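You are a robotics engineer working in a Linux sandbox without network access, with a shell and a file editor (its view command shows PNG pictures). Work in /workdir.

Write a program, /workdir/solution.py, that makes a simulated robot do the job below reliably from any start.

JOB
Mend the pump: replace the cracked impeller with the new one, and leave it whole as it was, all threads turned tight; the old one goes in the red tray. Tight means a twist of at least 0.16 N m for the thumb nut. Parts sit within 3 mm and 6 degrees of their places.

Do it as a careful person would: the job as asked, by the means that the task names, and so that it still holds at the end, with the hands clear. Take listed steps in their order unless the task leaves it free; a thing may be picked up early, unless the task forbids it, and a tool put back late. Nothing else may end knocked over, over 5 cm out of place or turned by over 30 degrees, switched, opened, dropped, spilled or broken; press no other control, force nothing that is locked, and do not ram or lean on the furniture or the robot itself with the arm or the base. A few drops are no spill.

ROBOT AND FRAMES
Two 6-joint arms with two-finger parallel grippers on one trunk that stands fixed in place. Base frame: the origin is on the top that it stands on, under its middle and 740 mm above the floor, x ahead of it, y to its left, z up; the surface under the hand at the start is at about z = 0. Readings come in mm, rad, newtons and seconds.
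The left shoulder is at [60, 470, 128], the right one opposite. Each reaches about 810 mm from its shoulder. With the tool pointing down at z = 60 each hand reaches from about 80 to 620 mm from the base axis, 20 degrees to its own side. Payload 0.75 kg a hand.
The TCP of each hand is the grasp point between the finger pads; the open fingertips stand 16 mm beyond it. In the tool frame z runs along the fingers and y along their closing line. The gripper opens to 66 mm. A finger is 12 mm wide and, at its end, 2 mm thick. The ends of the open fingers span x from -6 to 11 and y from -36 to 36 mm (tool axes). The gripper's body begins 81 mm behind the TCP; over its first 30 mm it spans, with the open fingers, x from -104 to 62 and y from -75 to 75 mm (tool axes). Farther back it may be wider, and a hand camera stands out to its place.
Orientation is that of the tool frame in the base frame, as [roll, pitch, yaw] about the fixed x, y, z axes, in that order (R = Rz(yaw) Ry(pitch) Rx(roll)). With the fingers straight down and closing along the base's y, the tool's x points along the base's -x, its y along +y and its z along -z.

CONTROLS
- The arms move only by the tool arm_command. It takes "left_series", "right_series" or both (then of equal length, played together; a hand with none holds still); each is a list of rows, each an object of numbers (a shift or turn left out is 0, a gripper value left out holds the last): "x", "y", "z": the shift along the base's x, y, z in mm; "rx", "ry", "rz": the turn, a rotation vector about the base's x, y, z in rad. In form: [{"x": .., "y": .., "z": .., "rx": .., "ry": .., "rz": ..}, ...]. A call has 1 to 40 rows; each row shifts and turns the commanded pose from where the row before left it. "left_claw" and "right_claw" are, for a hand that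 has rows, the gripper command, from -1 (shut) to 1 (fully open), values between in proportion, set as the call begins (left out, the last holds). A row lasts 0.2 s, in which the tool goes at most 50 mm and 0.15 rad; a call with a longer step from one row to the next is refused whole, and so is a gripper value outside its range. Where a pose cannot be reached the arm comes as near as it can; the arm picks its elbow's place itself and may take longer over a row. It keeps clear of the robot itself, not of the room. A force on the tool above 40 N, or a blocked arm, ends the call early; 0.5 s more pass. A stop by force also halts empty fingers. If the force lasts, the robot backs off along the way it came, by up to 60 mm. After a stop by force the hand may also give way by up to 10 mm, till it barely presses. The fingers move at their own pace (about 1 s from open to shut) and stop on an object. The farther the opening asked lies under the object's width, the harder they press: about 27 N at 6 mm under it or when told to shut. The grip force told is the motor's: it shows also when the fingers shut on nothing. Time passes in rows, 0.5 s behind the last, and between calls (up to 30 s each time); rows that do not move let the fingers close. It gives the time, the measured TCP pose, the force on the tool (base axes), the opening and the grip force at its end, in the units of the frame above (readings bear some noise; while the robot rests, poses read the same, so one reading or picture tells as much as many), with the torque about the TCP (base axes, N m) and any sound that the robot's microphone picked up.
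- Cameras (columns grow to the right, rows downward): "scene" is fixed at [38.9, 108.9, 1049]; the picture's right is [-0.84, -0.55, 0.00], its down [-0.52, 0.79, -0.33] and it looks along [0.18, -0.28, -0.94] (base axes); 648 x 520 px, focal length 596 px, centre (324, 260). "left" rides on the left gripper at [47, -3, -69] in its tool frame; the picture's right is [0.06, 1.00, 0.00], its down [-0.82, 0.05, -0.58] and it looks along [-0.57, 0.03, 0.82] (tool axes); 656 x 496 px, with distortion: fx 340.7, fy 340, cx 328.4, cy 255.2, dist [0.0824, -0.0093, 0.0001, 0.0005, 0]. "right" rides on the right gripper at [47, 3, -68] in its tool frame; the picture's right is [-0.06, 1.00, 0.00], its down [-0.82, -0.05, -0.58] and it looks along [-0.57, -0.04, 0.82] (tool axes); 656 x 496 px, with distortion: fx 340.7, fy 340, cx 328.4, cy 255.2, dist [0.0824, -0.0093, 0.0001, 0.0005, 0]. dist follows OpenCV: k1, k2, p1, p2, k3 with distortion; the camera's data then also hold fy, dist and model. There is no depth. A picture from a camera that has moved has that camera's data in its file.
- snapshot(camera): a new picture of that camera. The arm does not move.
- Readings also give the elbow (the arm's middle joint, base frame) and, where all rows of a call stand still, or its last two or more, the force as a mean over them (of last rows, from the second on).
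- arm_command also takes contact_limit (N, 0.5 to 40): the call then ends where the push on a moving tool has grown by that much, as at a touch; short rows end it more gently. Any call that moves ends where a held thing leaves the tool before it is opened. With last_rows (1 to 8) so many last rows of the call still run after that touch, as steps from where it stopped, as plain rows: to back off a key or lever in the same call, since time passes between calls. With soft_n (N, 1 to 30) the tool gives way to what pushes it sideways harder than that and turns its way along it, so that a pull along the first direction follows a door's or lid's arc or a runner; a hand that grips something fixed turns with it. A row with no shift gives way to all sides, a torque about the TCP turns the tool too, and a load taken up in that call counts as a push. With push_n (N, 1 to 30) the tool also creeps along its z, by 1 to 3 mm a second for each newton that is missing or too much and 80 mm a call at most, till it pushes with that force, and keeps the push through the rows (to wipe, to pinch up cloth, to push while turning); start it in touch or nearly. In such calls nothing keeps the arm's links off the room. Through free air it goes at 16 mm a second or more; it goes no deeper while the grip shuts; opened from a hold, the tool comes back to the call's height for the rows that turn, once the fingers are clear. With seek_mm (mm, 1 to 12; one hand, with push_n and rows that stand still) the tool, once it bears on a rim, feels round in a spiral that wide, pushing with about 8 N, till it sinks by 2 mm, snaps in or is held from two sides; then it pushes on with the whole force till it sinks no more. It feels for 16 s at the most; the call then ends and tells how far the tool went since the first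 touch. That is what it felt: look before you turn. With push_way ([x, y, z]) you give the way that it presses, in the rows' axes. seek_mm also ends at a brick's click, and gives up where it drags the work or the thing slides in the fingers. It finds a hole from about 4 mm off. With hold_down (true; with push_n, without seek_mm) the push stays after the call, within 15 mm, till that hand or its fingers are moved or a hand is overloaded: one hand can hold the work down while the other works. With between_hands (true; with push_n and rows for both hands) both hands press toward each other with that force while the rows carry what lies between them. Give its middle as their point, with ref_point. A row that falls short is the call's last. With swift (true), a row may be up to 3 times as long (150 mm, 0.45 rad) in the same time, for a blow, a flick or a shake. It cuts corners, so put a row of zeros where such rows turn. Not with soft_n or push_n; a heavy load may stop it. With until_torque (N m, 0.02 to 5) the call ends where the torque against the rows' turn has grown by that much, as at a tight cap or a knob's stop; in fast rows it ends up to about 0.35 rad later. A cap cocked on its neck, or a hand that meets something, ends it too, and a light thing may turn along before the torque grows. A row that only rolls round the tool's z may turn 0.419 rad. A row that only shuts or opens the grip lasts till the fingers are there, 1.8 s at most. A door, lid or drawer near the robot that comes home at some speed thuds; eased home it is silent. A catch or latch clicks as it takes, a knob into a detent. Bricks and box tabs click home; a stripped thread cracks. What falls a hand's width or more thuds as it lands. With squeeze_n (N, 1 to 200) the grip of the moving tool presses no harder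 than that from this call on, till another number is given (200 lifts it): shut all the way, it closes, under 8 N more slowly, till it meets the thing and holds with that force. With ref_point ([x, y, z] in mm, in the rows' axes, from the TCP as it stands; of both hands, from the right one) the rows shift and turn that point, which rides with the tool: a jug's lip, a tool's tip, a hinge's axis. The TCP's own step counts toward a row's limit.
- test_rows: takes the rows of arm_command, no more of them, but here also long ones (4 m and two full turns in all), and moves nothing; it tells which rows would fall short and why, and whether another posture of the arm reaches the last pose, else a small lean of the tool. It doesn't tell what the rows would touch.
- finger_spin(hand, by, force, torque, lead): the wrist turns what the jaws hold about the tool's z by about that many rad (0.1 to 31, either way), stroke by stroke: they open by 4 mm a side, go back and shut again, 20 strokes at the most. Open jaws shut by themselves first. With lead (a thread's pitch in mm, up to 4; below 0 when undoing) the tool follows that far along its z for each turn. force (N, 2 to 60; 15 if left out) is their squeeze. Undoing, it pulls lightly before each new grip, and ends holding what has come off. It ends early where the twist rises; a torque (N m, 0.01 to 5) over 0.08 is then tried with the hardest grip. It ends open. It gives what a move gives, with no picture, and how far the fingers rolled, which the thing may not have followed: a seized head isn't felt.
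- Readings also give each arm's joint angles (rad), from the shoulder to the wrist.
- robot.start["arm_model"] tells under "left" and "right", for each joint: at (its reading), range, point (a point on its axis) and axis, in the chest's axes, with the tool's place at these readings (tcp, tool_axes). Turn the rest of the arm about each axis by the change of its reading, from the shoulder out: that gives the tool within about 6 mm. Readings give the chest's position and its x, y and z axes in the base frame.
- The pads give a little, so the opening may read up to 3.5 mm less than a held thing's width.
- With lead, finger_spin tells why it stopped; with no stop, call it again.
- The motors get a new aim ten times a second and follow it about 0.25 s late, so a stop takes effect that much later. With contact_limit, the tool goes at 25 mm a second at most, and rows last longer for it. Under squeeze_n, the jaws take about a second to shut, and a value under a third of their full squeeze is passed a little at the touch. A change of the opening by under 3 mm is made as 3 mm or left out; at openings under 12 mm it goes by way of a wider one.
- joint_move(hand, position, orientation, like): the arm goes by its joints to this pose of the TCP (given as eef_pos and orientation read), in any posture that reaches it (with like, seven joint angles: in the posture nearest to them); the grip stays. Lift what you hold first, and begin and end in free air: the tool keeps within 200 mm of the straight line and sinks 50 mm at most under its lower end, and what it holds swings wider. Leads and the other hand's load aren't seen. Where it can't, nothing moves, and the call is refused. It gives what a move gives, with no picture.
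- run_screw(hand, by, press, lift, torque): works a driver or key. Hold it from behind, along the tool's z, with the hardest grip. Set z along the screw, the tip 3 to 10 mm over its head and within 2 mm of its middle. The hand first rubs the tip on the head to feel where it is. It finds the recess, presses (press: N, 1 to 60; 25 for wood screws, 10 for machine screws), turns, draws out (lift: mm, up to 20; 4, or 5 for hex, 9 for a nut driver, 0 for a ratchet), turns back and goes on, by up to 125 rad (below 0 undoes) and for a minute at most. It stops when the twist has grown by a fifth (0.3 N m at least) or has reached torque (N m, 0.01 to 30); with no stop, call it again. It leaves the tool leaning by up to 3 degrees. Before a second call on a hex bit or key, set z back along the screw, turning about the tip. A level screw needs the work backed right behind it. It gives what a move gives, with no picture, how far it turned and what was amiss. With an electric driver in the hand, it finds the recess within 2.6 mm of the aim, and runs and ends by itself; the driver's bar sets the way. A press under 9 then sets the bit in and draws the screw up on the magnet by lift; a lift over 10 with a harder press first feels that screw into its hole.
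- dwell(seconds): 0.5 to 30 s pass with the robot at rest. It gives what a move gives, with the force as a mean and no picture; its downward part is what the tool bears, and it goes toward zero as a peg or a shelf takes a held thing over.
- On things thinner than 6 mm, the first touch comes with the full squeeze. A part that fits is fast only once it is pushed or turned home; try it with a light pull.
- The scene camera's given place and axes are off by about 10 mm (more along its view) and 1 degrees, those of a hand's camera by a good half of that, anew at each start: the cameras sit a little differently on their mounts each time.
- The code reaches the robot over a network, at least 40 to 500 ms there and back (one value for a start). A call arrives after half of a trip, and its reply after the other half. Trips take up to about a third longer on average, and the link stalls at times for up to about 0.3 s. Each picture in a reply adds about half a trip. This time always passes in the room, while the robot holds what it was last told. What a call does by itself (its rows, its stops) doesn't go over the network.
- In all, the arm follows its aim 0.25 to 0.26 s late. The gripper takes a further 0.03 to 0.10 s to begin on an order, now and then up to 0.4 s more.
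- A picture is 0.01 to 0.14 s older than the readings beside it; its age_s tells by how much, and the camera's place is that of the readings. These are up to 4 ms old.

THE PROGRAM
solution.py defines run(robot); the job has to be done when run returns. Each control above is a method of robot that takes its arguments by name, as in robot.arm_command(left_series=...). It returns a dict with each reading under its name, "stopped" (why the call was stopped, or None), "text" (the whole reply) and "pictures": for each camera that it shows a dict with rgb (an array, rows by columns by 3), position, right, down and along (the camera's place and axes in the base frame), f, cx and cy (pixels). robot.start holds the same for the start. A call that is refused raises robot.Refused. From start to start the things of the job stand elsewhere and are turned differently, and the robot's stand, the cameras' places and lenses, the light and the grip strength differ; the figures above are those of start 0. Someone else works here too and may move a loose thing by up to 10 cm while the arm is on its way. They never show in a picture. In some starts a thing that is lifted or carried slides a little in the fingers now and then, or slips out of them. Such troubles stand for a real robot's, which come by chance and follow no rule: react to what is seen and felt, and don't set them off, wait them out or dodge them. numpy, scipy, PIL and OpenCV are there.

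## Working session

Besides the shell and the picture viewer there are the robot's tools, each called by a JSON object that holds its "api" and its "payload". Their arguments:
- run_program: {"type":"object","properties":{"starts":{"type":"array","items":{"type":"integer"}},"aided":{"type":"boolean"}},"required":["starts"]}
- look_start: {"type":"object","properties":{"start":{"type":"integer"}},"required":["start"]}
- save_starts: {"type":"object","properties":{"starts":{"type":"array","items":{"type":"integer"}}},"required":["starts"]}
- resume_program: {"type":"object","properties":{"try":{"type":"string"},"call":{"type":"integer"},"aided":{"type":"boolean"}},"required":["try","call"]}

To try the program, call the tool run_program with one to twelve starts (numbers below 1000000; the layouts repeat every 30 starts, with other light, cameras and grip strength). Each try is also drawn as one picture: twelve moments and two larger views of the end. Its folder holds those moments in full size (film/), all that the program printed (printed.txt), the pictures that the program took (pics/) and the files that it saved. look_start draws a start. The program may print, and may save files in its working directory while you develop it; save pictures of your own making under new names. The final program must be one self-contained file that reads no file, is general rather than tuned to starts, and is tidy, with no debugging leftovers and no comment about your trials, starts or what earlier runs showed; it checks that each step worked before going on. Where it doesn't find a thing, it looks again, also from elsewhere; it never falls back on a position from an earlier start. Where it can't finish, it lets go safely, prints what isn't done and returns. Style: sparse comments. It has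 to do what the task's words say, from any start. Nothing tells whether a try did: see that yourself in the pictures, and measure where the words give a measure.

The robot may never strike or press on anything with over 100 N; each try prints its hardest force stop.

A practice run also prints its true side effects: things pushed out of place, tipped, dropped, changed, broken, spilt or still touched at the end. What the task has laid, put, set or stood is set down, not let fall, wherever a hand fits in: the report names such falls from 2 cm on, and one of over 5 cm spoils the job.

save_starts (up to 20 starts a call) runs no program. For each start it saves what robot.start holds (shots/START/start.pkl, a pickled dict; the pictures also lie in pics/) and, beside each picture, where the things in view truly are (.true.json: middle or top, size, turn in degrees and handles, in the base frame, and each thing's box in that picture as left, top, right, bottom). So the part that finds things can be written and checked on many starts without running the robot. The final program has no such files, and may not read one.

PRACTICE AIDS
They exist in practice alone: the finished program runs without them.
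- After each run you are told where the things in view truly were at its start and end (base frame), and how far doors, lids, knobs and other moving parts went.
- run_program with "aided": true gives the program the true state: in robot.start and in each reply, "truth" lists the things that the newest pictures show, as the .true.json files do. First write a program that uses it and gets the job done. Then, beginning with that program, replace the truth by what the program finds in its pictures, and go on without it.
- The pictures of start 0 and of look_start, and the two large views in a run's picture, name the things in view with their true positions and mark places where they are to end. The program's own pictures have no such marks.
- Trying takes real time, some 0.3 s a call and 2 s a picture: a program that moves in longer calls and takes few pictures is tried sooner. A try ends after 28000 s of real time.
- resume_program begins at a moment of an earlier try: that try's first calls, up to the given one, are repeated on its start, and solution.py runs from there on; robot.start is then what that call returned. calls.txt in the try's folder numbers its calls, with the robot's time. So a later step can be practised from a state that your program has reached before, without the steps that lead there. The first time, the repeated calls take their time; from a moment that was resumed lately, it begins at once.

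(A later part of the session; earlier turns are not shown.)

View /workdir/start0/pics/000_scene.png

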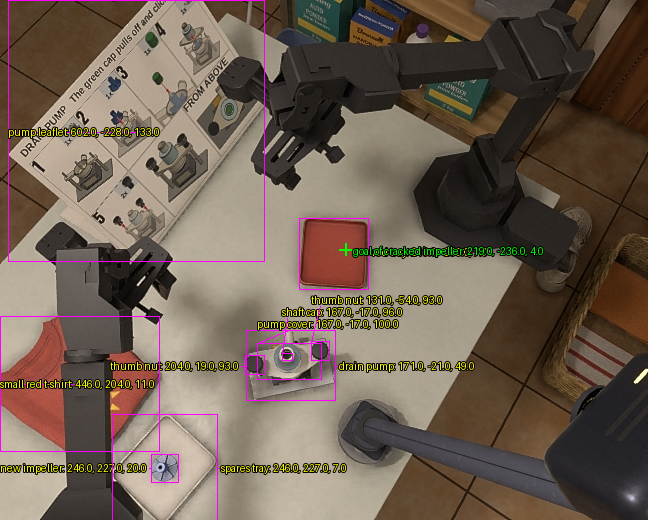

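```bash
cd /workdir && cat dev/head.py dev/rec.py dev/pv.py dev/an12.py dev/an11.py solution.py; ls runs runs/014* ; cat runs/014*/calls.txt | head -30
```

```text
import sys,pickle,time;sys.path.insert(0,'/workdir/dev')
from arm import *
from model0 import *
from rec import *
np.set_printoptions(precision=2,suppress=True,linewidth=190)
P=pickle.load(open('/workdir/dev/par.pkl','rb'))
def run(robot):
    robot=Rec(robot); robot.n=177; st=pickle.load(open('/workdir/runs/009_start3/state177.pkl','rb')); PICS=[]
    L,R=[Arm.__new__(Arm) for _ in 'LR']; L.__dict__.update(st['L'],robot=robot); R.__dict__.update(st['R'],robot=robot)
    a=L; pump=st['pump']; h=0.
    def save(): pickle.dump(dict(L={k:v for k,v in L.__dict__.items() if k!='robot'},R={k:v for k,v in R.__dict__.items() if k!='robot'},pump=pump,h=h),open('state%d.pkl'%robot.n,'wb'))
    def tr(*names): return ' '.join('%s%s/%d/%d'%(t['name'][:7],[int(v) for v in t['centre']],t['yaw'],t['tilt']) for t in robot.truth if any(n in t['name'] for n in names))
    def keep(tag,T=None):
        pic=a.snap() if T is None else T[0]
        PICS.append(dict(pic=pic,T=None if T is None else T[1],eye=a.eye,op=a.opening,tag=tag,at=a.at(),truth=robot.truth,pump=pump)); pickle.dump(PICS,open('pics.pkl','wb'))
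        print(robot.n,'%.0f'%robot.t,tag,a.at()[:3,3],a.opening,a.force,tr('drain','cover','cap','impeller'))
    def look(S,tag='',x=None):
        nonlocal pump,h
        pic=a.snap(); B=a.blockers(); T=a.eye@inv(a.at())@pump
        if x: S=S+moved(nut(P,x),pose([0,0,h]))
        c=[T]+[x[1] for x in seek(pic,S,[T],40,B,best=2)]
        T,sc,o=max([fit(pic,S,T1,B,reach=(12,8,5,3,3),pivot=(x or 0,0,100)) for T1 in c],key=lambda r:r[1])
        if x:
            N,s2,_=fit(pic,nut(P,0),T@pose([x,0,h]),B,prior=(3,3,3,.003,.003,.003),reach=(8,4,3),pivot=(0,0,100))
            rel=apply(inv(T)@N,[0,0,100])-[x,0,100]; h=rel[2]
            print('   h',h,'knob in hand',apply(inv(a.eye)@N,[0,0,102]),'tilt',np.degrees((inv(a.eye)@T)[:2,2]))
        if sc>.5: pump=a.at()@inv(a.eye)@T
        keep(tag+' %.2f'%sc,(pic,T))
    def roll(to,width):
        d=to-a.aim[5]; n=int(abs(d)/.41)+1; z=-a.fk(a.aim)[0][:3,2]*d/n
        r=robot.arm_command(left_series=[dict(x=0.)]*2+[dict(rx=z[0],ry=z[1],rz=z[2])]*n,left_claw=width/33-1)
        q=a.q.copy(); a.read(r); a.aim[5]=to; a.slack-=np.r_[(a.q-q)[:5],0]
        print('   roll',np.degrees(a.q-q),a.opening,a.grip)
    def relax():
        q=a.q.copy(); a.send([a.aim-a.slack],free=False); print('   relax',np.degrees(a.q-q))
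    def over(p):
        return pose(p,level(a.at()@pose(R=DOWN))[:3,:3]@DOWN)
    def park(p):
        G=a.facing(p); a.move(a.facing([p[0],p[1],165])); a.move(raised(G,25),rest=1); a.settle(raised(G,25),side=2,height=2); keep('over spot')
        a.move(G,speed=30); keep('down')
        a.move(raised(G,-5),speed=30); keep('pressed')
        a.hand(40); a.move(raised(G,30),speed=60); keep('let go'); a.move(a.facing([p[0],p[1],165]))
import pickle,numpy as np
class Rec:
    def __init__(s,robot):
        s.r=robot; s.start=robot.start; s.Refused=robot.Refused; s.n=0; s.truth=robot.start.get('truth'); s.t=0
    def __getattr__(s,k):
        f=getattr(s.r,k)
        def g(**kw):
            r=f(**kw); s.n+=1
            s.truth=r.get('truth',s.truth); s.t=r.get('time_s',s.t)
            if r.get('stopped') or 'sound' in r['text']: print('  [%d] %s stopped=%s'%(s.n,k,r.get('stopped')),[l for l in r['text'].split('\n') if 'sound' in l])
            return r
        return g
def extra(r):
    return [l for l in r['text'].split('\n') if not l.startswith(('left_','right_','chest','time_s'))]
import sys,pickle;sys.path.insert(0,'/workdir/dev')
from sheet import *
run=sys.argv[1]; P=pickle.load(open(f'/workdir/runs/{run}/pics.pkl','rb'))
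if len(sys.argv)==2: print([(i,p['tag']) for i,p in enumerate(P)]); sys.exit()
cols,scale=int(sys.argv[2]),float(sys.argv[3]); idx=[int(i) for i in sys.argv[4:]] or range(len(P))
sheet([P[i]['pic'].rgb[:,:,::-1] for i in idx],'/workdir/dev/a.png',cols,scale,['%d %s'%(i,P[i]['tag']) for i in idx])
import sys;sys.path.insert(0,'/workdir/dev')
from main import *
import pickle,json,time,glob
from sheet import sheet
def truth(n):
    T={}
    for f in glob.glob(f'/workdir/shots/{n}/pics/*.true.json'):
        d=json.load(open(f)); d=d if isinstance(d,list) else d.get('things',d)
        for t in d: T.setdefault(t['name'],t)
    return T
PAL=dict(table=(200,200,200),black=(70,70,70),clear=(255,220,150),red=(0,0,255),brown=(30,90,140),blue=(255,0,0),green=(0,255,0))
def paint(p):
    im=np.zeros_like(p.rgb)
    for k,c in PAL.items(): im[p.colours[k]>0]=c
    return im
if __name__=='__main__':
    ims=[]
    for n,c in ((0,'scene'),(6,'scene'),(17,'scene'),(26,'scene'),(19,'left'),(9,'right'),(2,'left'),(33,'right')):
        p=Picture(pickle.load(open(f'/workdir/shots/{n}/start.pkl','rb'))['pictures'][c]); ims+=[p.rgb[:,:,::-1],paint(p)]
    for r,i in(('011',17),('011',12),('010',7),('011',3)):
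        q=pickle.load(open(f'/workdir/runs/{r}_start3/pics.pkl','rb'))[i]['pic']
        p=Picture(dict(rgb=q.rgb,f=340,cx=328,cy=255,right=[1,0,0],down=[0,1,0],along=[0,0,1],position=[0,0,0])); ims+=[p.rgb[:,:,::-1],paint(p)]
    sheet(ims,'/workdir/dev/a.png',6,.42)
import sys;sys.path.insert(0,'/workdir/dev')
from model1 import *
from ba import *
from sheet import *
P=pickle.load(open('/workdir/dev/par1.pkl','rb')); P.update(bore=3.3,hub=7.1,hubz=30.8,cap=7.5,caph=13.2)
L=lambda r:pickle.load(open(f'/workdir/runs/{r}_start3/pics.pkl','rb'))
A,B,C=L('009'),L('010'),L('011')
out=[]
def go(model,items,free):
    global P
    views=[]
    for k,(p,guess) in enumerate(items):
        Bl=moved(fingers(p['op'],True),p['eye']); T=p['eye']@inv(p['at'])@pose(guess if len(guess)==3 else p['at'][:3,3]-[0,0,guess[0]])
        S=model(P); c=[T]+[x[1] for x in seek(p['pic'],S,[T],40,Bl,best=2,swing=False)]
        T,sc,o=max([fit(p['pic'],S,T1,Bl,prior=(5,5,5,.01,.01,.01),reach=(10,6,4,3)) for T1 in c],key=lambda r:r[1])
        W=p['at']@inv(p['eye'])@T; print(round(sc,2),W[:3,3].round(1),end='; ')
        views.append(dict(pic=p['pic'],T=T,T0=p['eye']@inv(p['at'])@pose(W[:3,3]),group=k,blockers=Bl))
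    print(); P=bundle(views,lambda p,a:model(p),P,free.split(),(5,5,5,.01,.01,.01),iters=4,reach=(4,3,3,3))
    print([ (p['at']@inv(p['eye'])@v['T'])[:3,3].round(1).tolist() for (p,g),v in zip(items,views)])
    for v in views[:4]:
        c=v['o']['uv'].mean(0).astype(int); out.append(draw(v['pic'],[v['o']],2.4,(max(c[0]-80,0),max(c[1]-80,0),160,160),1.5))
go(nut,[(A[1],[33]),(A[6],[335,94,0]),(A[20],[337,45,0]),(B[8],[335,94,0]),(A[3],[33]),(A[21],[337,45,0]),(C[12],[337,45,0]),(A[16],[33])],'nk kz0 kz1 nz0')
go(cap,[(C[0],[19]),(C[3],[335,-3,0]),(C[1],[19]),(C[8],[335,-3,0])],'caph')
go(impeller,[(C[9],[35]),(C[12],[300,148,0]),(C[18],[195,281,4]),(C[19],[195,281,4]),(C[17],[195,281,4]),(C[10],[35])],'discz hub hubz bore hz')
sheet(out,'/workdir/dev/a.png',4,1.)
import sys,pickle,time;sys.path.insert(0,'/workdir/dev')
from arm import *
from rec import *
np.set_printoptions(precision=2,suppress=True,linewidth=190)
def run(robot):
    robot=Rec(robot); L,R=Arm(robot,'left'),Arm(robot,'right'); PICS=[]
    R.sync(R.facing([230,-440,260])); L.sync(L.facing([230,440,260])); print(np.degrees(L.q),np.degrees(R.q))
    PICS.append(dict(pic=Picture(robot.snapshot(camera='scene')['pictures']['scene']),tag='scene'))
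    a=L
    for p in([104,39,111],[120,50,111],[135,20,111],[80,39,111]):
      out=[]
      for r in range(-165,166,30):
        G=a.facing(p,np.radians(r)); A=a.fk(a.aim)[0]; H=raised(G,150); rows=[]
        for X,Y in((A,H),(H,G)): rows.append(dict(zip(('x','y','z','rx','ry','rz'),map(float,gap(Y,X)))))
        t=robot.test_rows(left_series=rows)['text']; out.append((r,t[:230]))
      print(p); [print('  ',o) for o in out]
    R.sync(pose([250,-130,250],turn([np.radians(75),0,0])@rz(np.pi/2)@DOWN))
    for r in(0,np.pi/2,2.8):
        L.sync(L.facing([250,130,200],r)); L.hand(35)
        PICS.append(dict(pic=R.snap(),tag='hand',L=L.at(),R=R.at(),eye=R.eye))
        PICS.append(dict(pic=Picture(robot.snapshot(camera='scene')['pictures']['scene']),tag='scene',L=L.at()))
    pickle.dump(PICS,open('pics.pkl','wb'))
runs:
002_start1
004_start0
005_start21
006_start19
006_start3
007_start3
008_start3
009_start3
010_start3
011_start3
012_start3
013_start3
014_start15

runs/014_start15:
calls.txt
film
film.png
pics
pics.pkl
printed.txt
solution.py
1 1.6 s joint_move
2 3.5 s joint_move
3 4.0 s snapshot
4 4.7 s test_rows
5 5.1 s test_rows
6 5.6 s test_rows
7 6.0 s test_rows
8 6.5 s test_rows
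9 6.9 s test_rows
10 7.4 s test_rows
11 7.8 s test_rows
12 8.3 s test_rows
13 8.8 s test_rows
14 9.2 s test_rows
15 9.7 s test_rows
16 10.1 s test_rows
17 10.6 s test_rows
18 11.0 s test_rows
19 11.5 s test_rows
20 11.9 s test_rows
21 12.4 s test_rows
22 12.8 s test_rows
23 13.3 s test_rows
24 13.8 s test_rows
25 14.2 s test_rows
26 14.7 s test_rows
27 15.1 s test_rows
28 15.6 s test_rows
29 16.0 s test_rows
30 16.5 s test_rows
```

```bash
cd /workdir && cat shots/0/pics/*scene*.true.json | python -c "
import json,sys
d=json.load(sys.stdin)
print(type(d))
for t in (d if isinstance(d,list) else d.get('things',d)): print(t)
"; python - <<'E'
import pickle
s=pickle.load(open('/workdir/shots/0/start.pkl','rb'))
print(s.keys())
print(s['text'][:3000])
E
```

```text
<class 'dict'>
{'name': 'drain pump', 'centre': [171.0, -21.0, 49.0], 'size': [140.0, 90.0, 97.0], 'yaw': -135.0, 'tilt': 0, 'foot_top_z': [0.0, 97.0], 'box': [246, 330, 335, 400]}
{'name': 'new impeller', 'centre': [246.0, 227.0, 20.0], 'size': [42.0, 42.0, 31.0], 'yaw': 174.0, 'tilt': 0, 'foot_top_z': [4.0, 35.0], 'box': [151, 454, 178, 482]}
{'name': 'pump cover', 'centre': [167.0, -17.0, 100.0], 'size': [123.0, 57.0, 56.0], 'yaw': -135.0, 'tilt': 0, 'foot_top_z': [72.0, 128.0], 'box': [257, 343, 321, 379]}
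{'name': 'shaft cap', 'centre': [167.0, -17.0, 96.0], 'size': [15.0, 15.0, 14.0], 'yaw': -135.0, 'tilt': 0, 'foot_top_z': [89.0, 103.0], 'box': [282, 353, 292, 360]}
{'name': 'thumb nut', 'centre': [204.0, 19.0, 93.0], 'size': [27.0, 27.0, 31.0], 'yaw': -135.0, 'tilt': 0, 'foot_top_z': [78.0, 109.0], 'box': [245, 355, 264, 374]}
{'name': 'thumb nut', 'centre': [131.0, -54.0, 93.0], 'size': [27.0, 27.0, 31.0], 'yaw': -135.0, 'tilt': 0, 'foot_top_z': [78.0, 109.0], 'box': [311, 341, 329, 360]}
{'name': 'red tray', 'top': [219.0, -236.0, 4.0], 'size': [114.0, 104.0], 'yaw': -61.0}
{'name': 'small red t-shirt', 'centre': [446.0, 204.0, 11.0], 'corners': [[346.0, 114.0, 17.0], [549.0, 107.0, 2.0], [546.0, 299.0, 10.0], [351.0, 292.0, 19.0]], 'top_z': 34.0, 'own_corners': [[555.0, 231.0, 12.0], [555.0, 157.0, 8.0], [476.0, 138.0, 9.0], [474.0, 269.0, 11.0]], 'lies_open': 0.27, 'neck': [558.0, 209.0, 8.0], 'box': [0, 316, 159, 451]}
{'name': 'spares tray', 'centre': [246.0, 227.0, 7.0], 'size': [130.0, 120.0, 13.0], 'yaw': -96.0, 'tilt': 0, 'foot_top_z': [0.0, 13.0], 'box': [112, 414, 217, 520]}
{'name': 'red tray', 'centre': [219.0, -236.0, 7.0], 'size': [130.0, 120.0, 13.0], 'yaw': -61.0, 'tilt': 0, 'foot_top_z': [0.0, 13.0], 'box': [299, 218, 368, 289]}
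{'name': 'pump leaflet', 'centre': [602.0, -228.0, 133.0], 'size': [420.0, 193.0, 265.0], 'yaw': -88.0, 'tilt': 0, 'foot_top_z': [0.0, 265.0], 'box': [8, 0, 264, 261]}
dict_keys(['stopped', 'text', 'time_s', 'left_eef_pos', 'left_orientation', 'left_wrist_force', 'left_torque', 'left_opening', 'left_grasp_force', 'left_joint angles', 'left_elbow', 'right_eef_pos', 'right_orientation', 'right_wrist_force', 'right_torque', 'right_opening', 'right_grasp_force', 'right_joint angles', 'right_elbow', 'chest position', 'chest axes', 'pictures', 'arm_model'])
time_s: 0.0
left_eef_pos: [350.0, 57.4, 232.3]
left_orientation: [3.128, -0.009, 3.141]
left_wrist_force: [-0.7, 0.8, -0.3]
left_torque: [0.0, -0.02, -0.01]
left_opening: 66.0
left_grasp_force: 0.2
left_joint angles: [0.958, 0.62, 0.0, 0.632, 0.0, 1.906, 0.956]
left_elbow: [188.0, 287.9, 338.0]
right_eef_pos: [271.5, -227.9, 313.4]
right_orientation: [-3.135, -0.007, -3.14]
right_wrist_force: [1.1, 0.8, 0.4]
right_torque: [0.0, 0.02, -0.01]
right_opening: 66.0
right_grasp_force: 0.1
right_joint angles: [0.853, -0.082, 0.0, 1.379, 0.0, 1.855, 0.85]
right_elbow: [82.9, -444.0, 432.0]
chest position: [0.0, 0.1, 128.0]
chest axes: [[1.0, -0.0004, 0.0], [0.0004, 1.0, 0.0], [0.0, 0.0, 1.0]]
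```

```bash
cd /workdir && cat dev/arm.py; cat runs/009_start3/solution.py | sed -n 1,200p | cut -c1-260
```

```text
from vis import *
import itertools
DOWN=np.diag([-1.,1,-1])
JOINTS=[0,1,3,4,5,6]
DEAD=np.radians([.17,1.1,.55,.38,.38,.28])
LAND=np.radians([.07,.15,.17,.2,.13,.15])

def gap(A,B):
    return np.r_[A[:3,3]-B[:3,3],rotvec(A[:3,:3]@B[:3,:3].T)]
def level(T):
    z=T[:3,2]; w=np.cross(z,[0,0,1.]); s=np.linalg.norm(w)
    return pose(T[:3,3],turn(w/max(s,1e-9)*np.arctan2(s,z[2]))@T[:3,:3])
def yaw_of(T): 
    R=level(T); return np.arctan2(R[1,0],R[0,0])
def wrap(a): return (a+np.pi)%(2*np.pi)-np.pi
def raised(T,dz): return pose([0,0,dz])@T

class Arm:
    def __init__(s,robot,side):
        s.robot,s.side=robot,side; st=robot.start; m=st['arm_model'][side]
        C=pose(st['chest position'],np.array(st['chest axes']).T)
        s.q0=np.array(m['at'])[JOINTS]; s.limits=np.array(m['range'])[JOINTS]
        s.points=apply(C,np.array(m['point'])[JOINTS]); ax=np.array(m['axis'])[JOINTS]@C[:3,:3].T
        s.axes=ax/np.linalg.norm(ax,axis=1)[:,None]
        s.home=C@pose(m['tcp'],Rot.from_matrix(np.array(m['tool_axes']).T).as_matrix())
        s.shoulder=s.points[1]; s.offset=np.zeros(6); s.sights=[]
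        s.read(st); s.aim=s.q.copy(); s.slack=np.zeros(6); s.claw=1.
        s.told=s.eye=inv(Picture(st['pictures'][side]).pose)@tool(st[side+'_eef_pos'],st[side+'_orientation'])
    def fk(s,q):
        R=turn(s.axes*(q-s.q0)[:,None]); T=np.eye(4); A=np.zeros((6,3)); P=np.zeros((6,3))
        for i in range(6):
            A[i]=T[:3,:3]@s.axes[i]; P[i]=apply(T,s.points[i]); T=T@pose(s.points[i]-R[i]@s.points[i],R[i])
        T=T@s.home
        return T,np.r_[np.cross(A,T[:3,3]-P).T,A.T]
    def ik(s,T,q):
        q=q.copy(); w=np.array([1,1,1,200,200,200.])
        for _ in range(40):
            F,J=s.fk(q); e=gap(T,F)*w; J=J*w[:,None]
            d=np.linalg.solve(J.T@J+4*np.eye(6),J.T@e); big=abs(d).max()
            q+=d*min(1,.3/max(big,1e-9))
            if big<1e-5: break
        return q,np.linalg.norm(e)
    def read(s,r):
        h=s.side; s.reply=r; q=np.array(r[h+'_joint angles'])[JOINTS]
        F,J=s.fk(q); w=np.array([1,1,1,300,300,300.]); J=J*w[:,None]
        s.q=q+np.linalg.solve(J.T@J+1e4*np.eye(6),J.T@(gap(tool(r[h+'_eef_pos'],r[h+'_orientation']),F)*w))
        s.opening=r[h+'_opening']; s.grip=r[h+'_grasp_force']; s.force=np.array(r[h+'_wrist_force'])
    def at(s,q=None): return s.fk((s.q if q is None else q)+s.offset)[0]
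    def facing(s,p,roll=0.,lean=0.):
        a=np.arctan2(p[1]-s.shoulder[1],p[0]-s.shoulder[0])
        return pose(p,rz(a)@turn([0,-lean,0])@rz(roll)@DOWN)
    def send(s,aims,free=True,**kw):
        rows=[]; A=s.fk(s.aim)[0]; q,aim=s.q,s.aim
        for a in aims:
            B=s.fk(a)[0]; d=gap(B,A); A=B
            n=int(max(np.linalg.norm(d[:3])/49,np.linalg.norm(d[3:])/.147))+1
            rows+=[dict(zip(('x','y','z','rx','ry','rz'),map(float,d/n)))]*n
        for i in range(0,len(rows),40):
            r=s.robot.arm_command(**{s.side+'_series':rows[i:i+40]},**kw)
            if r['stopped']: break
        s.read(r); s.aim=np.array(aims[-1])
        went=s.q-q; s.slack+=s.aim-aim-went
        if free:
            ran=(abs(went)>np.radians(.12))
            last=np.sign(s.heading) if hasattr(s,'heading') else np.sign(went)
            s.slack=np.where(ran,(s.slack+last*DEAD)/2,s.slack).clip(-DEAD,DEAD)
        return r
    def follow(s,path,rest=0,**kw):
        path=np.r_[[s.q],path]; way=np.zeros((len(path)-1,6))
        for j in range(6):
            d=np.diff(path[:,j]); cur=s.slack[j]/DEAD[j]; k=0
            while k<len(d):
                e=k
                while e<len(d) and d[e]*d[k]>=0: e+=1
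                run=d[k:e].sum()
                if abs(run)>1e-6: cur=np.clip(cur+run/(.25*DEAD[j]),-1,1) if abs(run)<LAND[j]*.4 else np.sign(run)
                way[k:e,j]=cur; k=e
        s.heading=way[-1]
        aims=path[1:]+(s.aim-s.q-s.slack)+way*DEAD
        return s.send(list(aims)+[aims[-1]]*rest,**kw)
    def line(s,T,speed=140.,start=None,q=None):
        q=(s.q if q is None else q)+s.offset; A=s.fk(q)[0]; d=gap(T,A)
        n=int(max(np.linalg.norm(d[:3])/(speed*.2),np.linalg.norm(d[3:])/.11)*1.25)+2
        t=np.arange(1,n+1)/n; t=t-.6*np.sin(2*np.pi*t)/(2*np.pi); path=[]
        for k in t:
            q,miss=s.ik(pose(A[:3,3]+k*d[:3],turn(k*d[3:])@A[:3,:3]),q)
            if miss>1: raise RuntimeError(f'{s.side} cannot reach {T[:3,3]}')
            path.append(q-s.offset)
        return path
    def move(s,*goals,speed=140.,**kw):
        path=[]
        for T in goals: path+=s.line(T,speed,q=path[-1] if path else None)
        return s.follow(np.array(path),**kw)
    def error(s,T,point):
        P=pose(point); return gap(T@P,s.at()@P)
    def nudge(s,T,point,tol,**kw):
        F,J=s.fk(s.q+s.offset); J[:3]+=np.cross(J[3:].T,F[:3,:3]@point).T
        A=J/tol[:,None]; e=s.error(T,point)/tol; best=None
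        for use in itertools.product((False,True),repeat=6):
            use=np.array(use); d=np.zeros(6)
            if use.any(): d[use]=np.linalg.lstsq(A[:,use],e,rcond=None)[0]
            cost=((e-A@d)**2).sum()+((A[:,use]*LAND[use])**2).sum()*.6
            if use.any() and (best is None or cost<best[0]): best=cost,d
        n=int(max(abs(best[1]).max()/np.radians(.8),1))+1
        return s.follow(s.q+best[1]*np.arange(1,n+1)[:,None]/n,**kw)
    def settle(s,T,point=(0,0,10),side=.7,height=1.,tilt=1.,spin=2.,tries=8):
        tol=np.r_[side,side,height,np.radians([tilt,tilt,spin])]; point=np.array(point,float)
        for k in range(tries+1):
            e=s.error(T,point)
            if np.hypot(*e[:2])<side and (abs(e)<tol)[2:].all(): return True
            if k<tries: s.nudge(T,point,tol)
        return False
    def sync(s,T):
        q,miss=s.ik(T,s.q+s.offset); q-=s.offset; F=s.fk(q)[0]; before=s.q
        r=s.robot.joint_move(hand=s.side,position=F[:3,3].tolist(),orientation=Rot.from_matrix(F[:3,:3]).as_euler('xyz').tolist(),like=np.insert(q,2,0).tolist())
        s.read(r); s.aim=q; s.slack=(q-s.q+np.radians([0,.55,.3,0,.1,0])).clip(-DEAD,DEAD)
    def hand(s,width,rows=4,**kw):
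        s.claw=float(np.clip(width/33-1,-1,1)); s.heading=s.slack
        return s.send([s.aim]*rows,**{s.side+'_claw':s.claw},**kw)
    def snap(s):
        pic=Picture(s.robot.snapshot(camera=s.side)['pictures'][s.side]); pic.q=s.q.copy(); pic.opening=s.opening
        return pic
    def blockers(s): return moved(fingers(s.opening,True),s.eye)
    def learn(s,key,q,T,floor=0.):
        s.sights=s.sights[-24:]+[(key,q,T,floor)]
        for _ in range(3):
            H=np.eye(6)/np.radians(2.5)**2; g=-H@s.offset; prev=None
            for key,q,T,floor in s.sights:
                F,J=s.fk(q+s.offset); W=F@T; J[:3]+=np.cross(J[3:].T,W[:3,3]-F[:3,3]).T
                e=np.r_[W[:3,3]-[0,0,floor],-W[1,2],W[0,2],yaw_of(W)]
                terms=[(J[2:5],e[2:5],[1.2,.006,.006])]
                if prev and prev[0]==key:
                    d=e-prev[2]; d[5]=wrap(d[5]); i=[0,1,5]; terms.append(((J-prev[1])[i],d[i],[1.,1.,.006]))
                prev=key,J,e
                for A,r,sig in terms:
                    A,r=A/np.array(sig)[:,None],r/sig; w=1/(1+(r@r)/30)
                    H+=w*A.T@A; g-=w*A.T@r
            s.offset=s.offset+np.linalg.solve(H,g)
import sys,pickle,time;sys.path.insert(0,'/workdir/dev')
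from arm import *
from model0 import *
from rec import *
np.set_printoptions(precision=2,suppress=True,linewidth=190)
P=pickle.load(open('/workdir/dev/par.pkl','rb'))
def run(robot):
    robot=Rec(robot); robot.n=100; st=pickle.load(open('/workdir/runs/008_start3/state85.pkl','rb')); PICS=[]
    L,R=[Arm.__new__(Arm) for _ in 'LR']; L.__dict__.update(st['L'],robot=robot); R.__dict__.update(st['R'],robot=robot)
    a=L; pump=st['pump']; h=0.
    def save(): pickle.dump(dict(L={k:v for k,v in L.__dict__.items() if k!='robot'},R={k:v for k,v in R.__dict__.items() if k!='robot'},pump=pump,h=h),open('state%d.pkl'%robot.n,'wb'))
    def tr(*names): return [(t['name'][-5:],t['centre'],t['yaw'],t['tilt']) for t in robot.truth if any(n in t['name'] for n in names)]
    def keep(tag,T=None):
        pic=a.snap() if T is None else T[0]
        PICS.append(dict(pic=pic,T=None if T is None else T[1],eye=a.eye,op=a.opening,tag=tag,at=a.at(),truth=robot.truth,pump=pump)); pickle.dump(PICS,open('pics.pkl','wb'))
        print(robot.n,'%.0f'%robot.t,tag,a.at()[:3,3],a.opening,a.force,tr('nut','drain','cover','cap'))
    def look(S,tag='',x=None):
        nonlocal pump,h
        pic=a.snap(); B=a.blockers(); T=a.eye@inv(a.at())@pump
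        if x: S=S+moved(nut(P,x),pose([0,0,h]))
        c=[T]+[x[1] for x in seek(pic,S,[T],40,B,best=2)]
        T,sc,o=max([fit(pic,S,T1,B,reach=(12,8,5,3,3),pivot=(x or 0,0,100)) for T1 in c],key=lambda r:r[1])
        if x:
            N,s2,_=fit(pic,nut(P,0),T@pose([x,0,h]),B,prior=(3,3,3,.003,.003,.003),reach=(8,4,3),pivot=(0,0,100))
            rel=apply(inv(T)@N,[0,0,100])-[x,0,100]; h=rel[2]
            print('   h',h,'knob in hand',apply(inv(a.eye)@N,[0,0,102]),'tilt',np.degrees((inv(a.eye)@T)[:2,2]))
        if sc>.5: pump=a.at()@inv(a.eye)@T
        keep(tag+' %.2f'%sc,(pic,T))
    def roll(to,width):
        d=to-a.aim[5]; n=int(abs(d)/.41)+1; z=-a.fk(a.aim)[0][:3,2]*d/n
        r=robot.arm_command(left_series=[dict(x=0.)]*2+[dict(rx=z[0],ry=z[1],rz=z[2])]*n,left_claw=width/33-1)
        q=a.q.copy(); a.read(r); a.aim[5]=to; a.slack-=np.r_[(a.q-q)[:5],0]
        print('   roll',np.degrees(a.q-q),a.opening,a.grip)
    def relax():
        q=a.q.copy(); a.send([a.aim-a.slack],free=False); print('   relax',np.degrees(a.q-q))
    def over(p):
        return pose(p,level(a.at()@pose(R=DOWN))[:3,:3]@DOWN)
    def park(p):
        G=a.facing(p); a.move(a.facing([p[0],p[1],165])); a.move(raised(G,25),rest=1); a.settle(raised(G,25),side=2,height=2); keep('over spot')
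        a.move(G,speed=30); keep('down')
        a.move(raised(G,-5),speed=30); keep('pressed')
        a.hand(40); a.move(raised(G,30),speed=60); keep('let go'); a.move(a.facing([p[0],p[1],165]))
    S=body(P)+cover(P)
    G=a.at(); a.move(raised(G,12),speed=30); look(S+nut(P,52),'lift12')
    a.move(raised(G,50),speed=60); look(S+nut(P,52),'lift50')
    roll(0,18); look(S+nut(P,52),'lift50')
    park([335,95,33]); save()
    G=a.facing(apply(pump,[52,0,111])); a.move(raised(G,54)); roll(-2.8,35); a.move(over(raised(G,24)[:3,3]),speed=80); look(S,'above',52)
    G=over(apply(pump,[52,0,111])); a.move(G,speed=50); a.settle(G); relax()
    for k in range(8):
        look(S,'open',52)
        G=over(apply(pump,[52,0,111+h])); e=a.error(G,(0,0,10))
        if np.hypot(*e[:2])>1.5 or abs(e[2])>2.5: print('   fix',e[:3],np.degrees(e[3:])); a.settle(G,side=1); relax()
        roll(2.8,18)
        if k<7: roll(-2.8,35)
    G=a.at(); a.move(raised(G,50),speed=60); roll(0,18); look(S,'lift50')
    park([335,45,33]); save()
    for r in(0,1.5,-1.5):
        a.move(a.facing(apply(pump,[0,0,165]),r),rest=1); look(S,'bare')
    save()
```

```bash
cd /workdir && sed -n 38,200p runs/011_start3/solution.py | cut -c1-260; echo ------; cat runs/011_start3/printed.txt | cut -c1-260 | tail -45; echo -----; sed -n 38,200p runs/013_start3/solution.py | cut -c1-260;  tail -50 runs/013_start3/printed.txt | cut -c1-200
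```

```text
    def park(p):
        G=a.facing(p); a.move(a.facing([p[0],p[1],165])); a.move(raised(G,25),rest=1); a.settle(raised(G,25),side=2,height=2); keep('over spot')
        a.move(G,speed=30); keep('down')
        a.move(raised(G,-5),speed=30); keep('pressed')
        a.hand(40); a.move(raised(G,30),speed=60); keep('let go'); a.move(a.facing([p[0],p[1],165]))
    S=body(P)
    a.move(raised(a.at(),25),speed=60); look(S,'cap up')
    G=a.facing([335,-5,18.5]); a.move(raised(G,140)); a.move(raised(G,20)); keep('over spot'); a.move(raised(G,-3),speed=30); keep('down')
    a.hand(34); a.move(raised(G,20)); keep('let go'); a.move(raised(G,140))
    for r,z in((1.5,140),(-.7,120)):
        a.move(a.facing(apply(pump,[0,0,z]),r),rest=1); look(S,'no cap')
    G=over(apply(pump,[0,0,93])); a.move(G,speed=50); a.settle(G,side=1); look(S,'at hub'); a.hand(0); look(S,'hub gripped'); save()
    G=a.at(); a.move(raised(G,22),speed=30); look(S,'up 22'); a.move(raised(G,48),speed=50); look(S,'up 48'); save()
    G=a.facing([300,150,36]); a.move(raised(G,120)); a.move(raised(G,20)); keep('over spot'); a.move(raised(G,-3),speed=30); keep('down')
    a.hand(34); a.move(raised(G,20)); keep('let go'); a.move(raised(G,120))
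    for r,z in((1.5,125),(0,125),(-1.5,125),(-.7,105)):
        a.move(a.facing(apply(pump,[0,0,z]),r),rest=1); look(S,'bare')
    a.move(a.facing(apply(pump,[0,0,160]),0))
    a.move(a.facing([195,281,150],0)); keep('new'); a.move(a.facing([195,281,70],0)); keep('new'); a.move(a.facing([195,281,50],1.)); keep('new'); save()
------
236 437 cap up 0.76 [186.62  61.34 150.57] 13.6 [ 0.2 -0.6 -1.8] drain p[202, 59, 49]/-51/0 pump co[86, 164, 28]/-27/0 shaft c[198, 57, 139]/-49/0 cracked[197, 55, 73]/-52/0
239 443 over spot [333.19  -1.24  35.5 ] 13.6 [ 1.1 -0.8  1.7] drain p[202, 59, 49]/-51/0 pump co[86, 164, 28]/-27/0 shaft c[347, -2, 21]/3/1
241 446 down [333.81  -2.31  20.19] 13.6 [-3.4  6.2 12.6] drain p[202, 59, 49]/-51/0 pump co[86, 164, 28]/-27/0 shaft c[348, -3, 7]/3/1
244 449 let go [327.49  -8.02  28.95] 34.5 [-1.1  2.3 -1.3] drain p[202, 59, 49]/-51/0 pump co[86, 164, 28]/-27/0 shaft c[348, -4, 7]/3/0
247 456 no cap 0.76 [183.44  58.5  138.76] 34.5 [ 1.3 -4.9  1.3] drain p[202, 59, 49]/-51/0 new imp[206, 281, 20]/-162/0 pump co[86, 164, 28]/-27/0 cracked[197, 55, 73]/-52/0
249 464 no cap 0.75 [185.13  60.18 117.15] 34.5 [ 0.9 -1.8  1.3] drain p[202, 59, 49]/-51/0 pump co[86, 164, 28]/-27/0 shaft c[348, -4, 7]/3/0 cracked[197, 55, 73]/-52/0
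252 467 at hub 0.75 [184.25  59.17  93.51] 34.5 [-0.3  0.1  1.1] drain p[202, 59, 49]/-51/0 pump co[86, 164, 28]/-27/0 cracked[197, 55, 73]/-52/0
254 470 hub gripped 0.79 [184.99  59.44  92.46] 12.8 [-1.2  2.5  3.2] drain p[202, 59, 49]/-51/0 pump co[86, 164, 28]/-27/0 cracked[197, 55, 73]/-46/0
256 473 up 22 0.75 [185.22  59.52 115.97] 12.8 [ 0.1  0.4 -2.1] drain p[202, 59, 49]/-51/0 pump co[86, 164, 28]/-27/0 shaft c[348, -4, 7]/3/0 cracked[197, 55, 96]/-46/0
258 475 up 48 0.76 [185.29  58.98 140.77] 12.8 [ 0.   0.3 -1.6] drain p[202, 59, 49]/-51/0 pump co[86, 164, 28]/-27/0 shaft c[348, -4, 7]/3/0 cracked[197, 55, 121]/-46/0
261 482 over spot [303.05 151.63  56.48] 12.8 [ 0.7 -0.2  1.8] drain p[202, 59, 49]/-51/0 pump co[86, 164, 28]/-27/0 cracked[317, 149, 37]/15/1
263 484 down [299.67 148.06  35.  ] 12.8 [1.1 1.5 7. ] drain p[202, 59, 49]/-51/0 pump co[86, 164, 28]/-27/0 cracked[314, 146, 16]/14/0
266 488 let go [299.97 149.78  56.14] 33.9 [-1.1  0.4 -2.1] drain p[202, 59, 49]/-51/0 pump co[86, 164, 28]/-27/0 cracked[314, 146, 16]/14/0
269 495 bare 0.81 [188.37  57.88 124.77] 33.9 [-0.6  3.1  0. ] drain p[202, 59, 49]/-51/0 new imp[206, 281, 20]/-162/0 pump co[86, 164, 28]/-27/0 cracked[314, 146, 16]/14/0
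271 500 bare 0.74 [184.7   56.12 124.46] 33.9 [-1.1  3.7 -1.3] drain p[202, 59, 49]/-51/0 pump co[86, 164, 28]/-27/0 cracked[314, 146, 16]/14/0
273 506 bare 0.72 [182.8   57.71 124.83] 33.9 [ 1.  -0.9 -2. ] drain p[202, 59, 49]/-51/0 pump co[86, 164, 28]/-27/0
275 510 bare 0.78 [185.15  58.07 103.39] 33.9 [ 0.  -0.9  1.2] drain p[202, 59, 49]/-51/0 pump co[86, 164, 28]/-27/0 shaft c[348, -4, 7]/3/0
278 517 new [194.37 282.25 153.13] 33.9 [ 1.  -2.9  0.7] drain p[202, 59, 49]/-51/0 new imp[206, 281, 20]/-162/0 pump co[86, 164, 28]/-27/0 shaft c[348, -4, 7]/3/0 cracked[314, 146, 16]/14/0
280 519 new [193.97 280.65  69.58] 33.9 [-0.3 -0.2  2.8] drain p[202, 59, 49]/-51/0 new imp[206, 281, 20]/-162/0 pump co[86, 164, 28]/-27/0 shaft c[348, -4, 7]/3/0 cracked[314, 146, 16]/14/0
282 523 new [194.62 281.77  48.56] 33.9 [0.7 0.6 1.8] drain p[202, 59, 49]/-51/0 new imp[206, 281, 20]/-162/0 pump co[86, 164, 28]/-27/0
-----
    def park(p):
        G=a.facing(p); a.move(a.facing([p[0],p[1],165])); a.move(raised(G,25),rest=1); a.settle(raised(G,25),side=2,height=2); keep('over spot')
        a.move(G,speed=30); keep('down')
        a.move(raised(G,-5),speed=30); keep('pressed')
        a.hand(40); a.move(raised(G,30),speed=60); keep('let go'); a.move(a.facing([p[0],p[1],165]))
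    def turnby(d,n,**kw):
        z=-a.fk(a.aim)[0][:3,2]*d/n
        r=robot.arm_command(left_series=[dict(rx=z[0],ry=z[1],rz=z[2])]*n,**kw); a.read(r); a.aim[5]+=d
        print(robot.n,'aim %.1f lag %.2f'%tuple(np.degrees([a.aim[5],a.aim[5]-a.q[5]])),r['left_torque'][2],a.force[2],a.opening,extra(r)[1:],end=' ')
    def tell():
        robot.snapshot(camera='left'); print(tr('drain','nut')[:62])
    turnby(np.radians(-290),13); tell()
    roll(2.5,35); a.hand(0)
    a.move(raised(a.at(),-3),speed=20,free=False); print(a.force)
    for k in range(30):
        turnby(np.radians(-6),1)
        if k%3==2: tell()
        else: print()
    for k in range(21):
        turnby(np.radians(6),1)
        if k%3==2: tell()
        else: print()
28 aim 125.2 lag -0.45 0.05 14.4 25.5 [] drain p[207, 60, 49]/-50/0 thumb n[170, 96, 94]/-34/0 thumb n[
30 aim 119.2 lag -0.64 0.05 15.2 25.5 [] 
31 aim 113.2 lag -0.82 0.09 15.1 25.5 [] 
32 aim 107.2 lag -0.93 0.13 14.7 25.5 [] drain p[207, 60, 49]/-50/0 thumb n[170, 96, 93]/-52/0 thumb n[
34 aim 101.2 lag -1.07 0.18 15.6 25.5 [] 
35 aim 95.2 lag -1.27 0.19 15.1 25.5 [] 
36 aim 89.2 lag -1.68 0.26 15.2 25.5 [] drain p[207, 59, 49]/-50/0 thumb n[170, 96, 93]/-69/0 thumb n[
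38 aim 83.2 lag -1.90 0.35 15.9 25.5 [] 
39 aim 77.2 lag -1.57 0.26 12.9 25.5 [] 
40 aim 71.2 lag -1.88 0.41 11.8 25.5 [] drain p[207, 59, 49]/-50/0 thumb n[170, 96, 93]/-78/0 thumb n[
42 aim 65.2 lag -2.29 0.45 11.1 25.2 [] 
43 aim 59.2 lag -2.47 0.51 10.4 25.5 [] 
44 aim 53.2 lag -2.51 0.53 12.8 25.5 [] drain p[207, 59, 49]/-50/0 thumb n[170, 96, 93]/-87/0 thumb n[
46 aim 47.2 lag -2.56 0.49 18.4 25.2 [] 
47 aim 41.2 lag -2.49 0.59 17.5 25.2 [] 
48 aim 35.2 lag -2.57 0.58 14.4 24.6 [] drain p[208, 58, 49]/-51/0 thumb n[171, 95, 93]/-89/0 thumb n[
50 aim 29.2 lag -2.84 0.5 14.1 24.6 [] 
51 aim 23.2 lag -2.11 0.45 14.8 23.8 [] 
52 aim 17.2 lag -2.92 0.62 16.5 23.2 [] drain p[209, 55, 49]/-51/0 thumb n[173, 92, 93]/-94/0 thumb n[
54 aim 11.2 lag -2.16 0.42 14.8 22.6 [] 
55 aim 5.2 lag -1.71 0.31 11.9 21.5 [] 
56 aim -0.8 lag -2.26 0.41 13.6 20.9 [] drain p[209, 48, 49]/-55/0 thumb n[175, 88, 93]/-98/0 thumb n[
58 aim -6.8 lag -1.47 0.23 11.6 19.4 [] 
59 aim -12.8 lag -0.82 0.16 15.2 17.7 [] 
  [60] arm_command stopped=stopped in row 1 (left hand): the held thing left the tool; the commanded pose is now the measured one []
60 aim -18.8 lag -0.48 0.02 1.3 0.0 ['stopped in row 1 (left hand): the held thing left the tool; the commanded pose is now the measured one'] drain p[208, 40, 49]/-52/0 thumb n[172, 78, 93]/-96/0 thu
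62 aim -24.8 lag -1.14 0.01 1.1 0.0 [] 
63 aim -30.8 lag -0.48 -0.02 0.8 0.0 [] 
64 aim -36.8 lag -0.86 0.05 2.9 0.0 [] drain p[208, 40, 49]/-52/0 thumb n[172, 78, 93]/-96/0 thumb n[
66 aim -30.8 lag 0.04 -0.04 -0.1 0.0 [] 
67 aim -24.8 lag -0.10 0.01 0.5 0.0 [] 
68 aim -18.8 lag -0.02 -0.02 0.7 0.0 [] drain p[208, 40, 49]/-52/0 thumb n[172, 78, 93]/-96/0 thumb n[
70 aim -12.8 lag -0.16 -0.03 -0.6 0.0 [] 
71 aim -6.8 lag 0.07 -0.09 3.1 0.0 [] 
72 aim -0.8 lag 0.42 -0.07 2.5 0.0 [] drain p[208, 40, 49]/-52/0 thumb n[172, 77, 93]/-95/0 thumb n[
74 aim 5.2 lag 0.17 -0.1 3.8 0.0 [] 
75 aim 11.2 lag 0.23 -0.12 2.9 0.0 [] 
76 aim 17.2 lag 0.14 -0.12 4.0 0.0 [] drain p[208, 39, 49]/-52/0 thumb n[172, 77, 93]/-95/0 thumb n[
78 aim 23.2 lag 0.28 -0.13 2.3 0.0 [] 
79 aim 29.2 lag 0.36 -0.07 1.1 0.0 [] 
80 aim 35.2 lag 0.45 -0.07 2.5 0.0 [] drain p[209, 39, 49]/-52/0 thumb n[173, 76, 93]/-96/0 thumb n[
82 aim 41.2 lag 0.00 0.04 0.1 0.0 [] 
83 aim 47.2 lag 0.29 -0.01 -0.7 0.0 [] 
84 aim 53.2 lag 0.22 0.0 -1.2 0.0 [] drain p[209, 39, 49]/-52/0 thumb n[173, 76, 93]/-96/0 thumb n[
86 aim 59.2 lag 0.13 -0.02 -0.9 0.0 [] 
87 aim 65.2 lag -0.05 0.0 -0.4 0.0 [] 
88 aim 71.2 lag 0.04 0.01 -0.5 0.0 [] drain p[209, 39, 49]/-52/0 thumb n[173, 76, 93]/-96/0 thumb n[
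90 aim 77.2 lag 0.35 0.01 -0.1 0.0 [] 
91 aim 83.2 lag 0.32 -0.02 0.1 0.0 [] 
92 aim 89.2 lag 0.03 0.0 -0.6 0.0 [] drain p[209, 39, 49]/-52/0 thumb n[173, 76, 93]/-96/0 thumb n[
```

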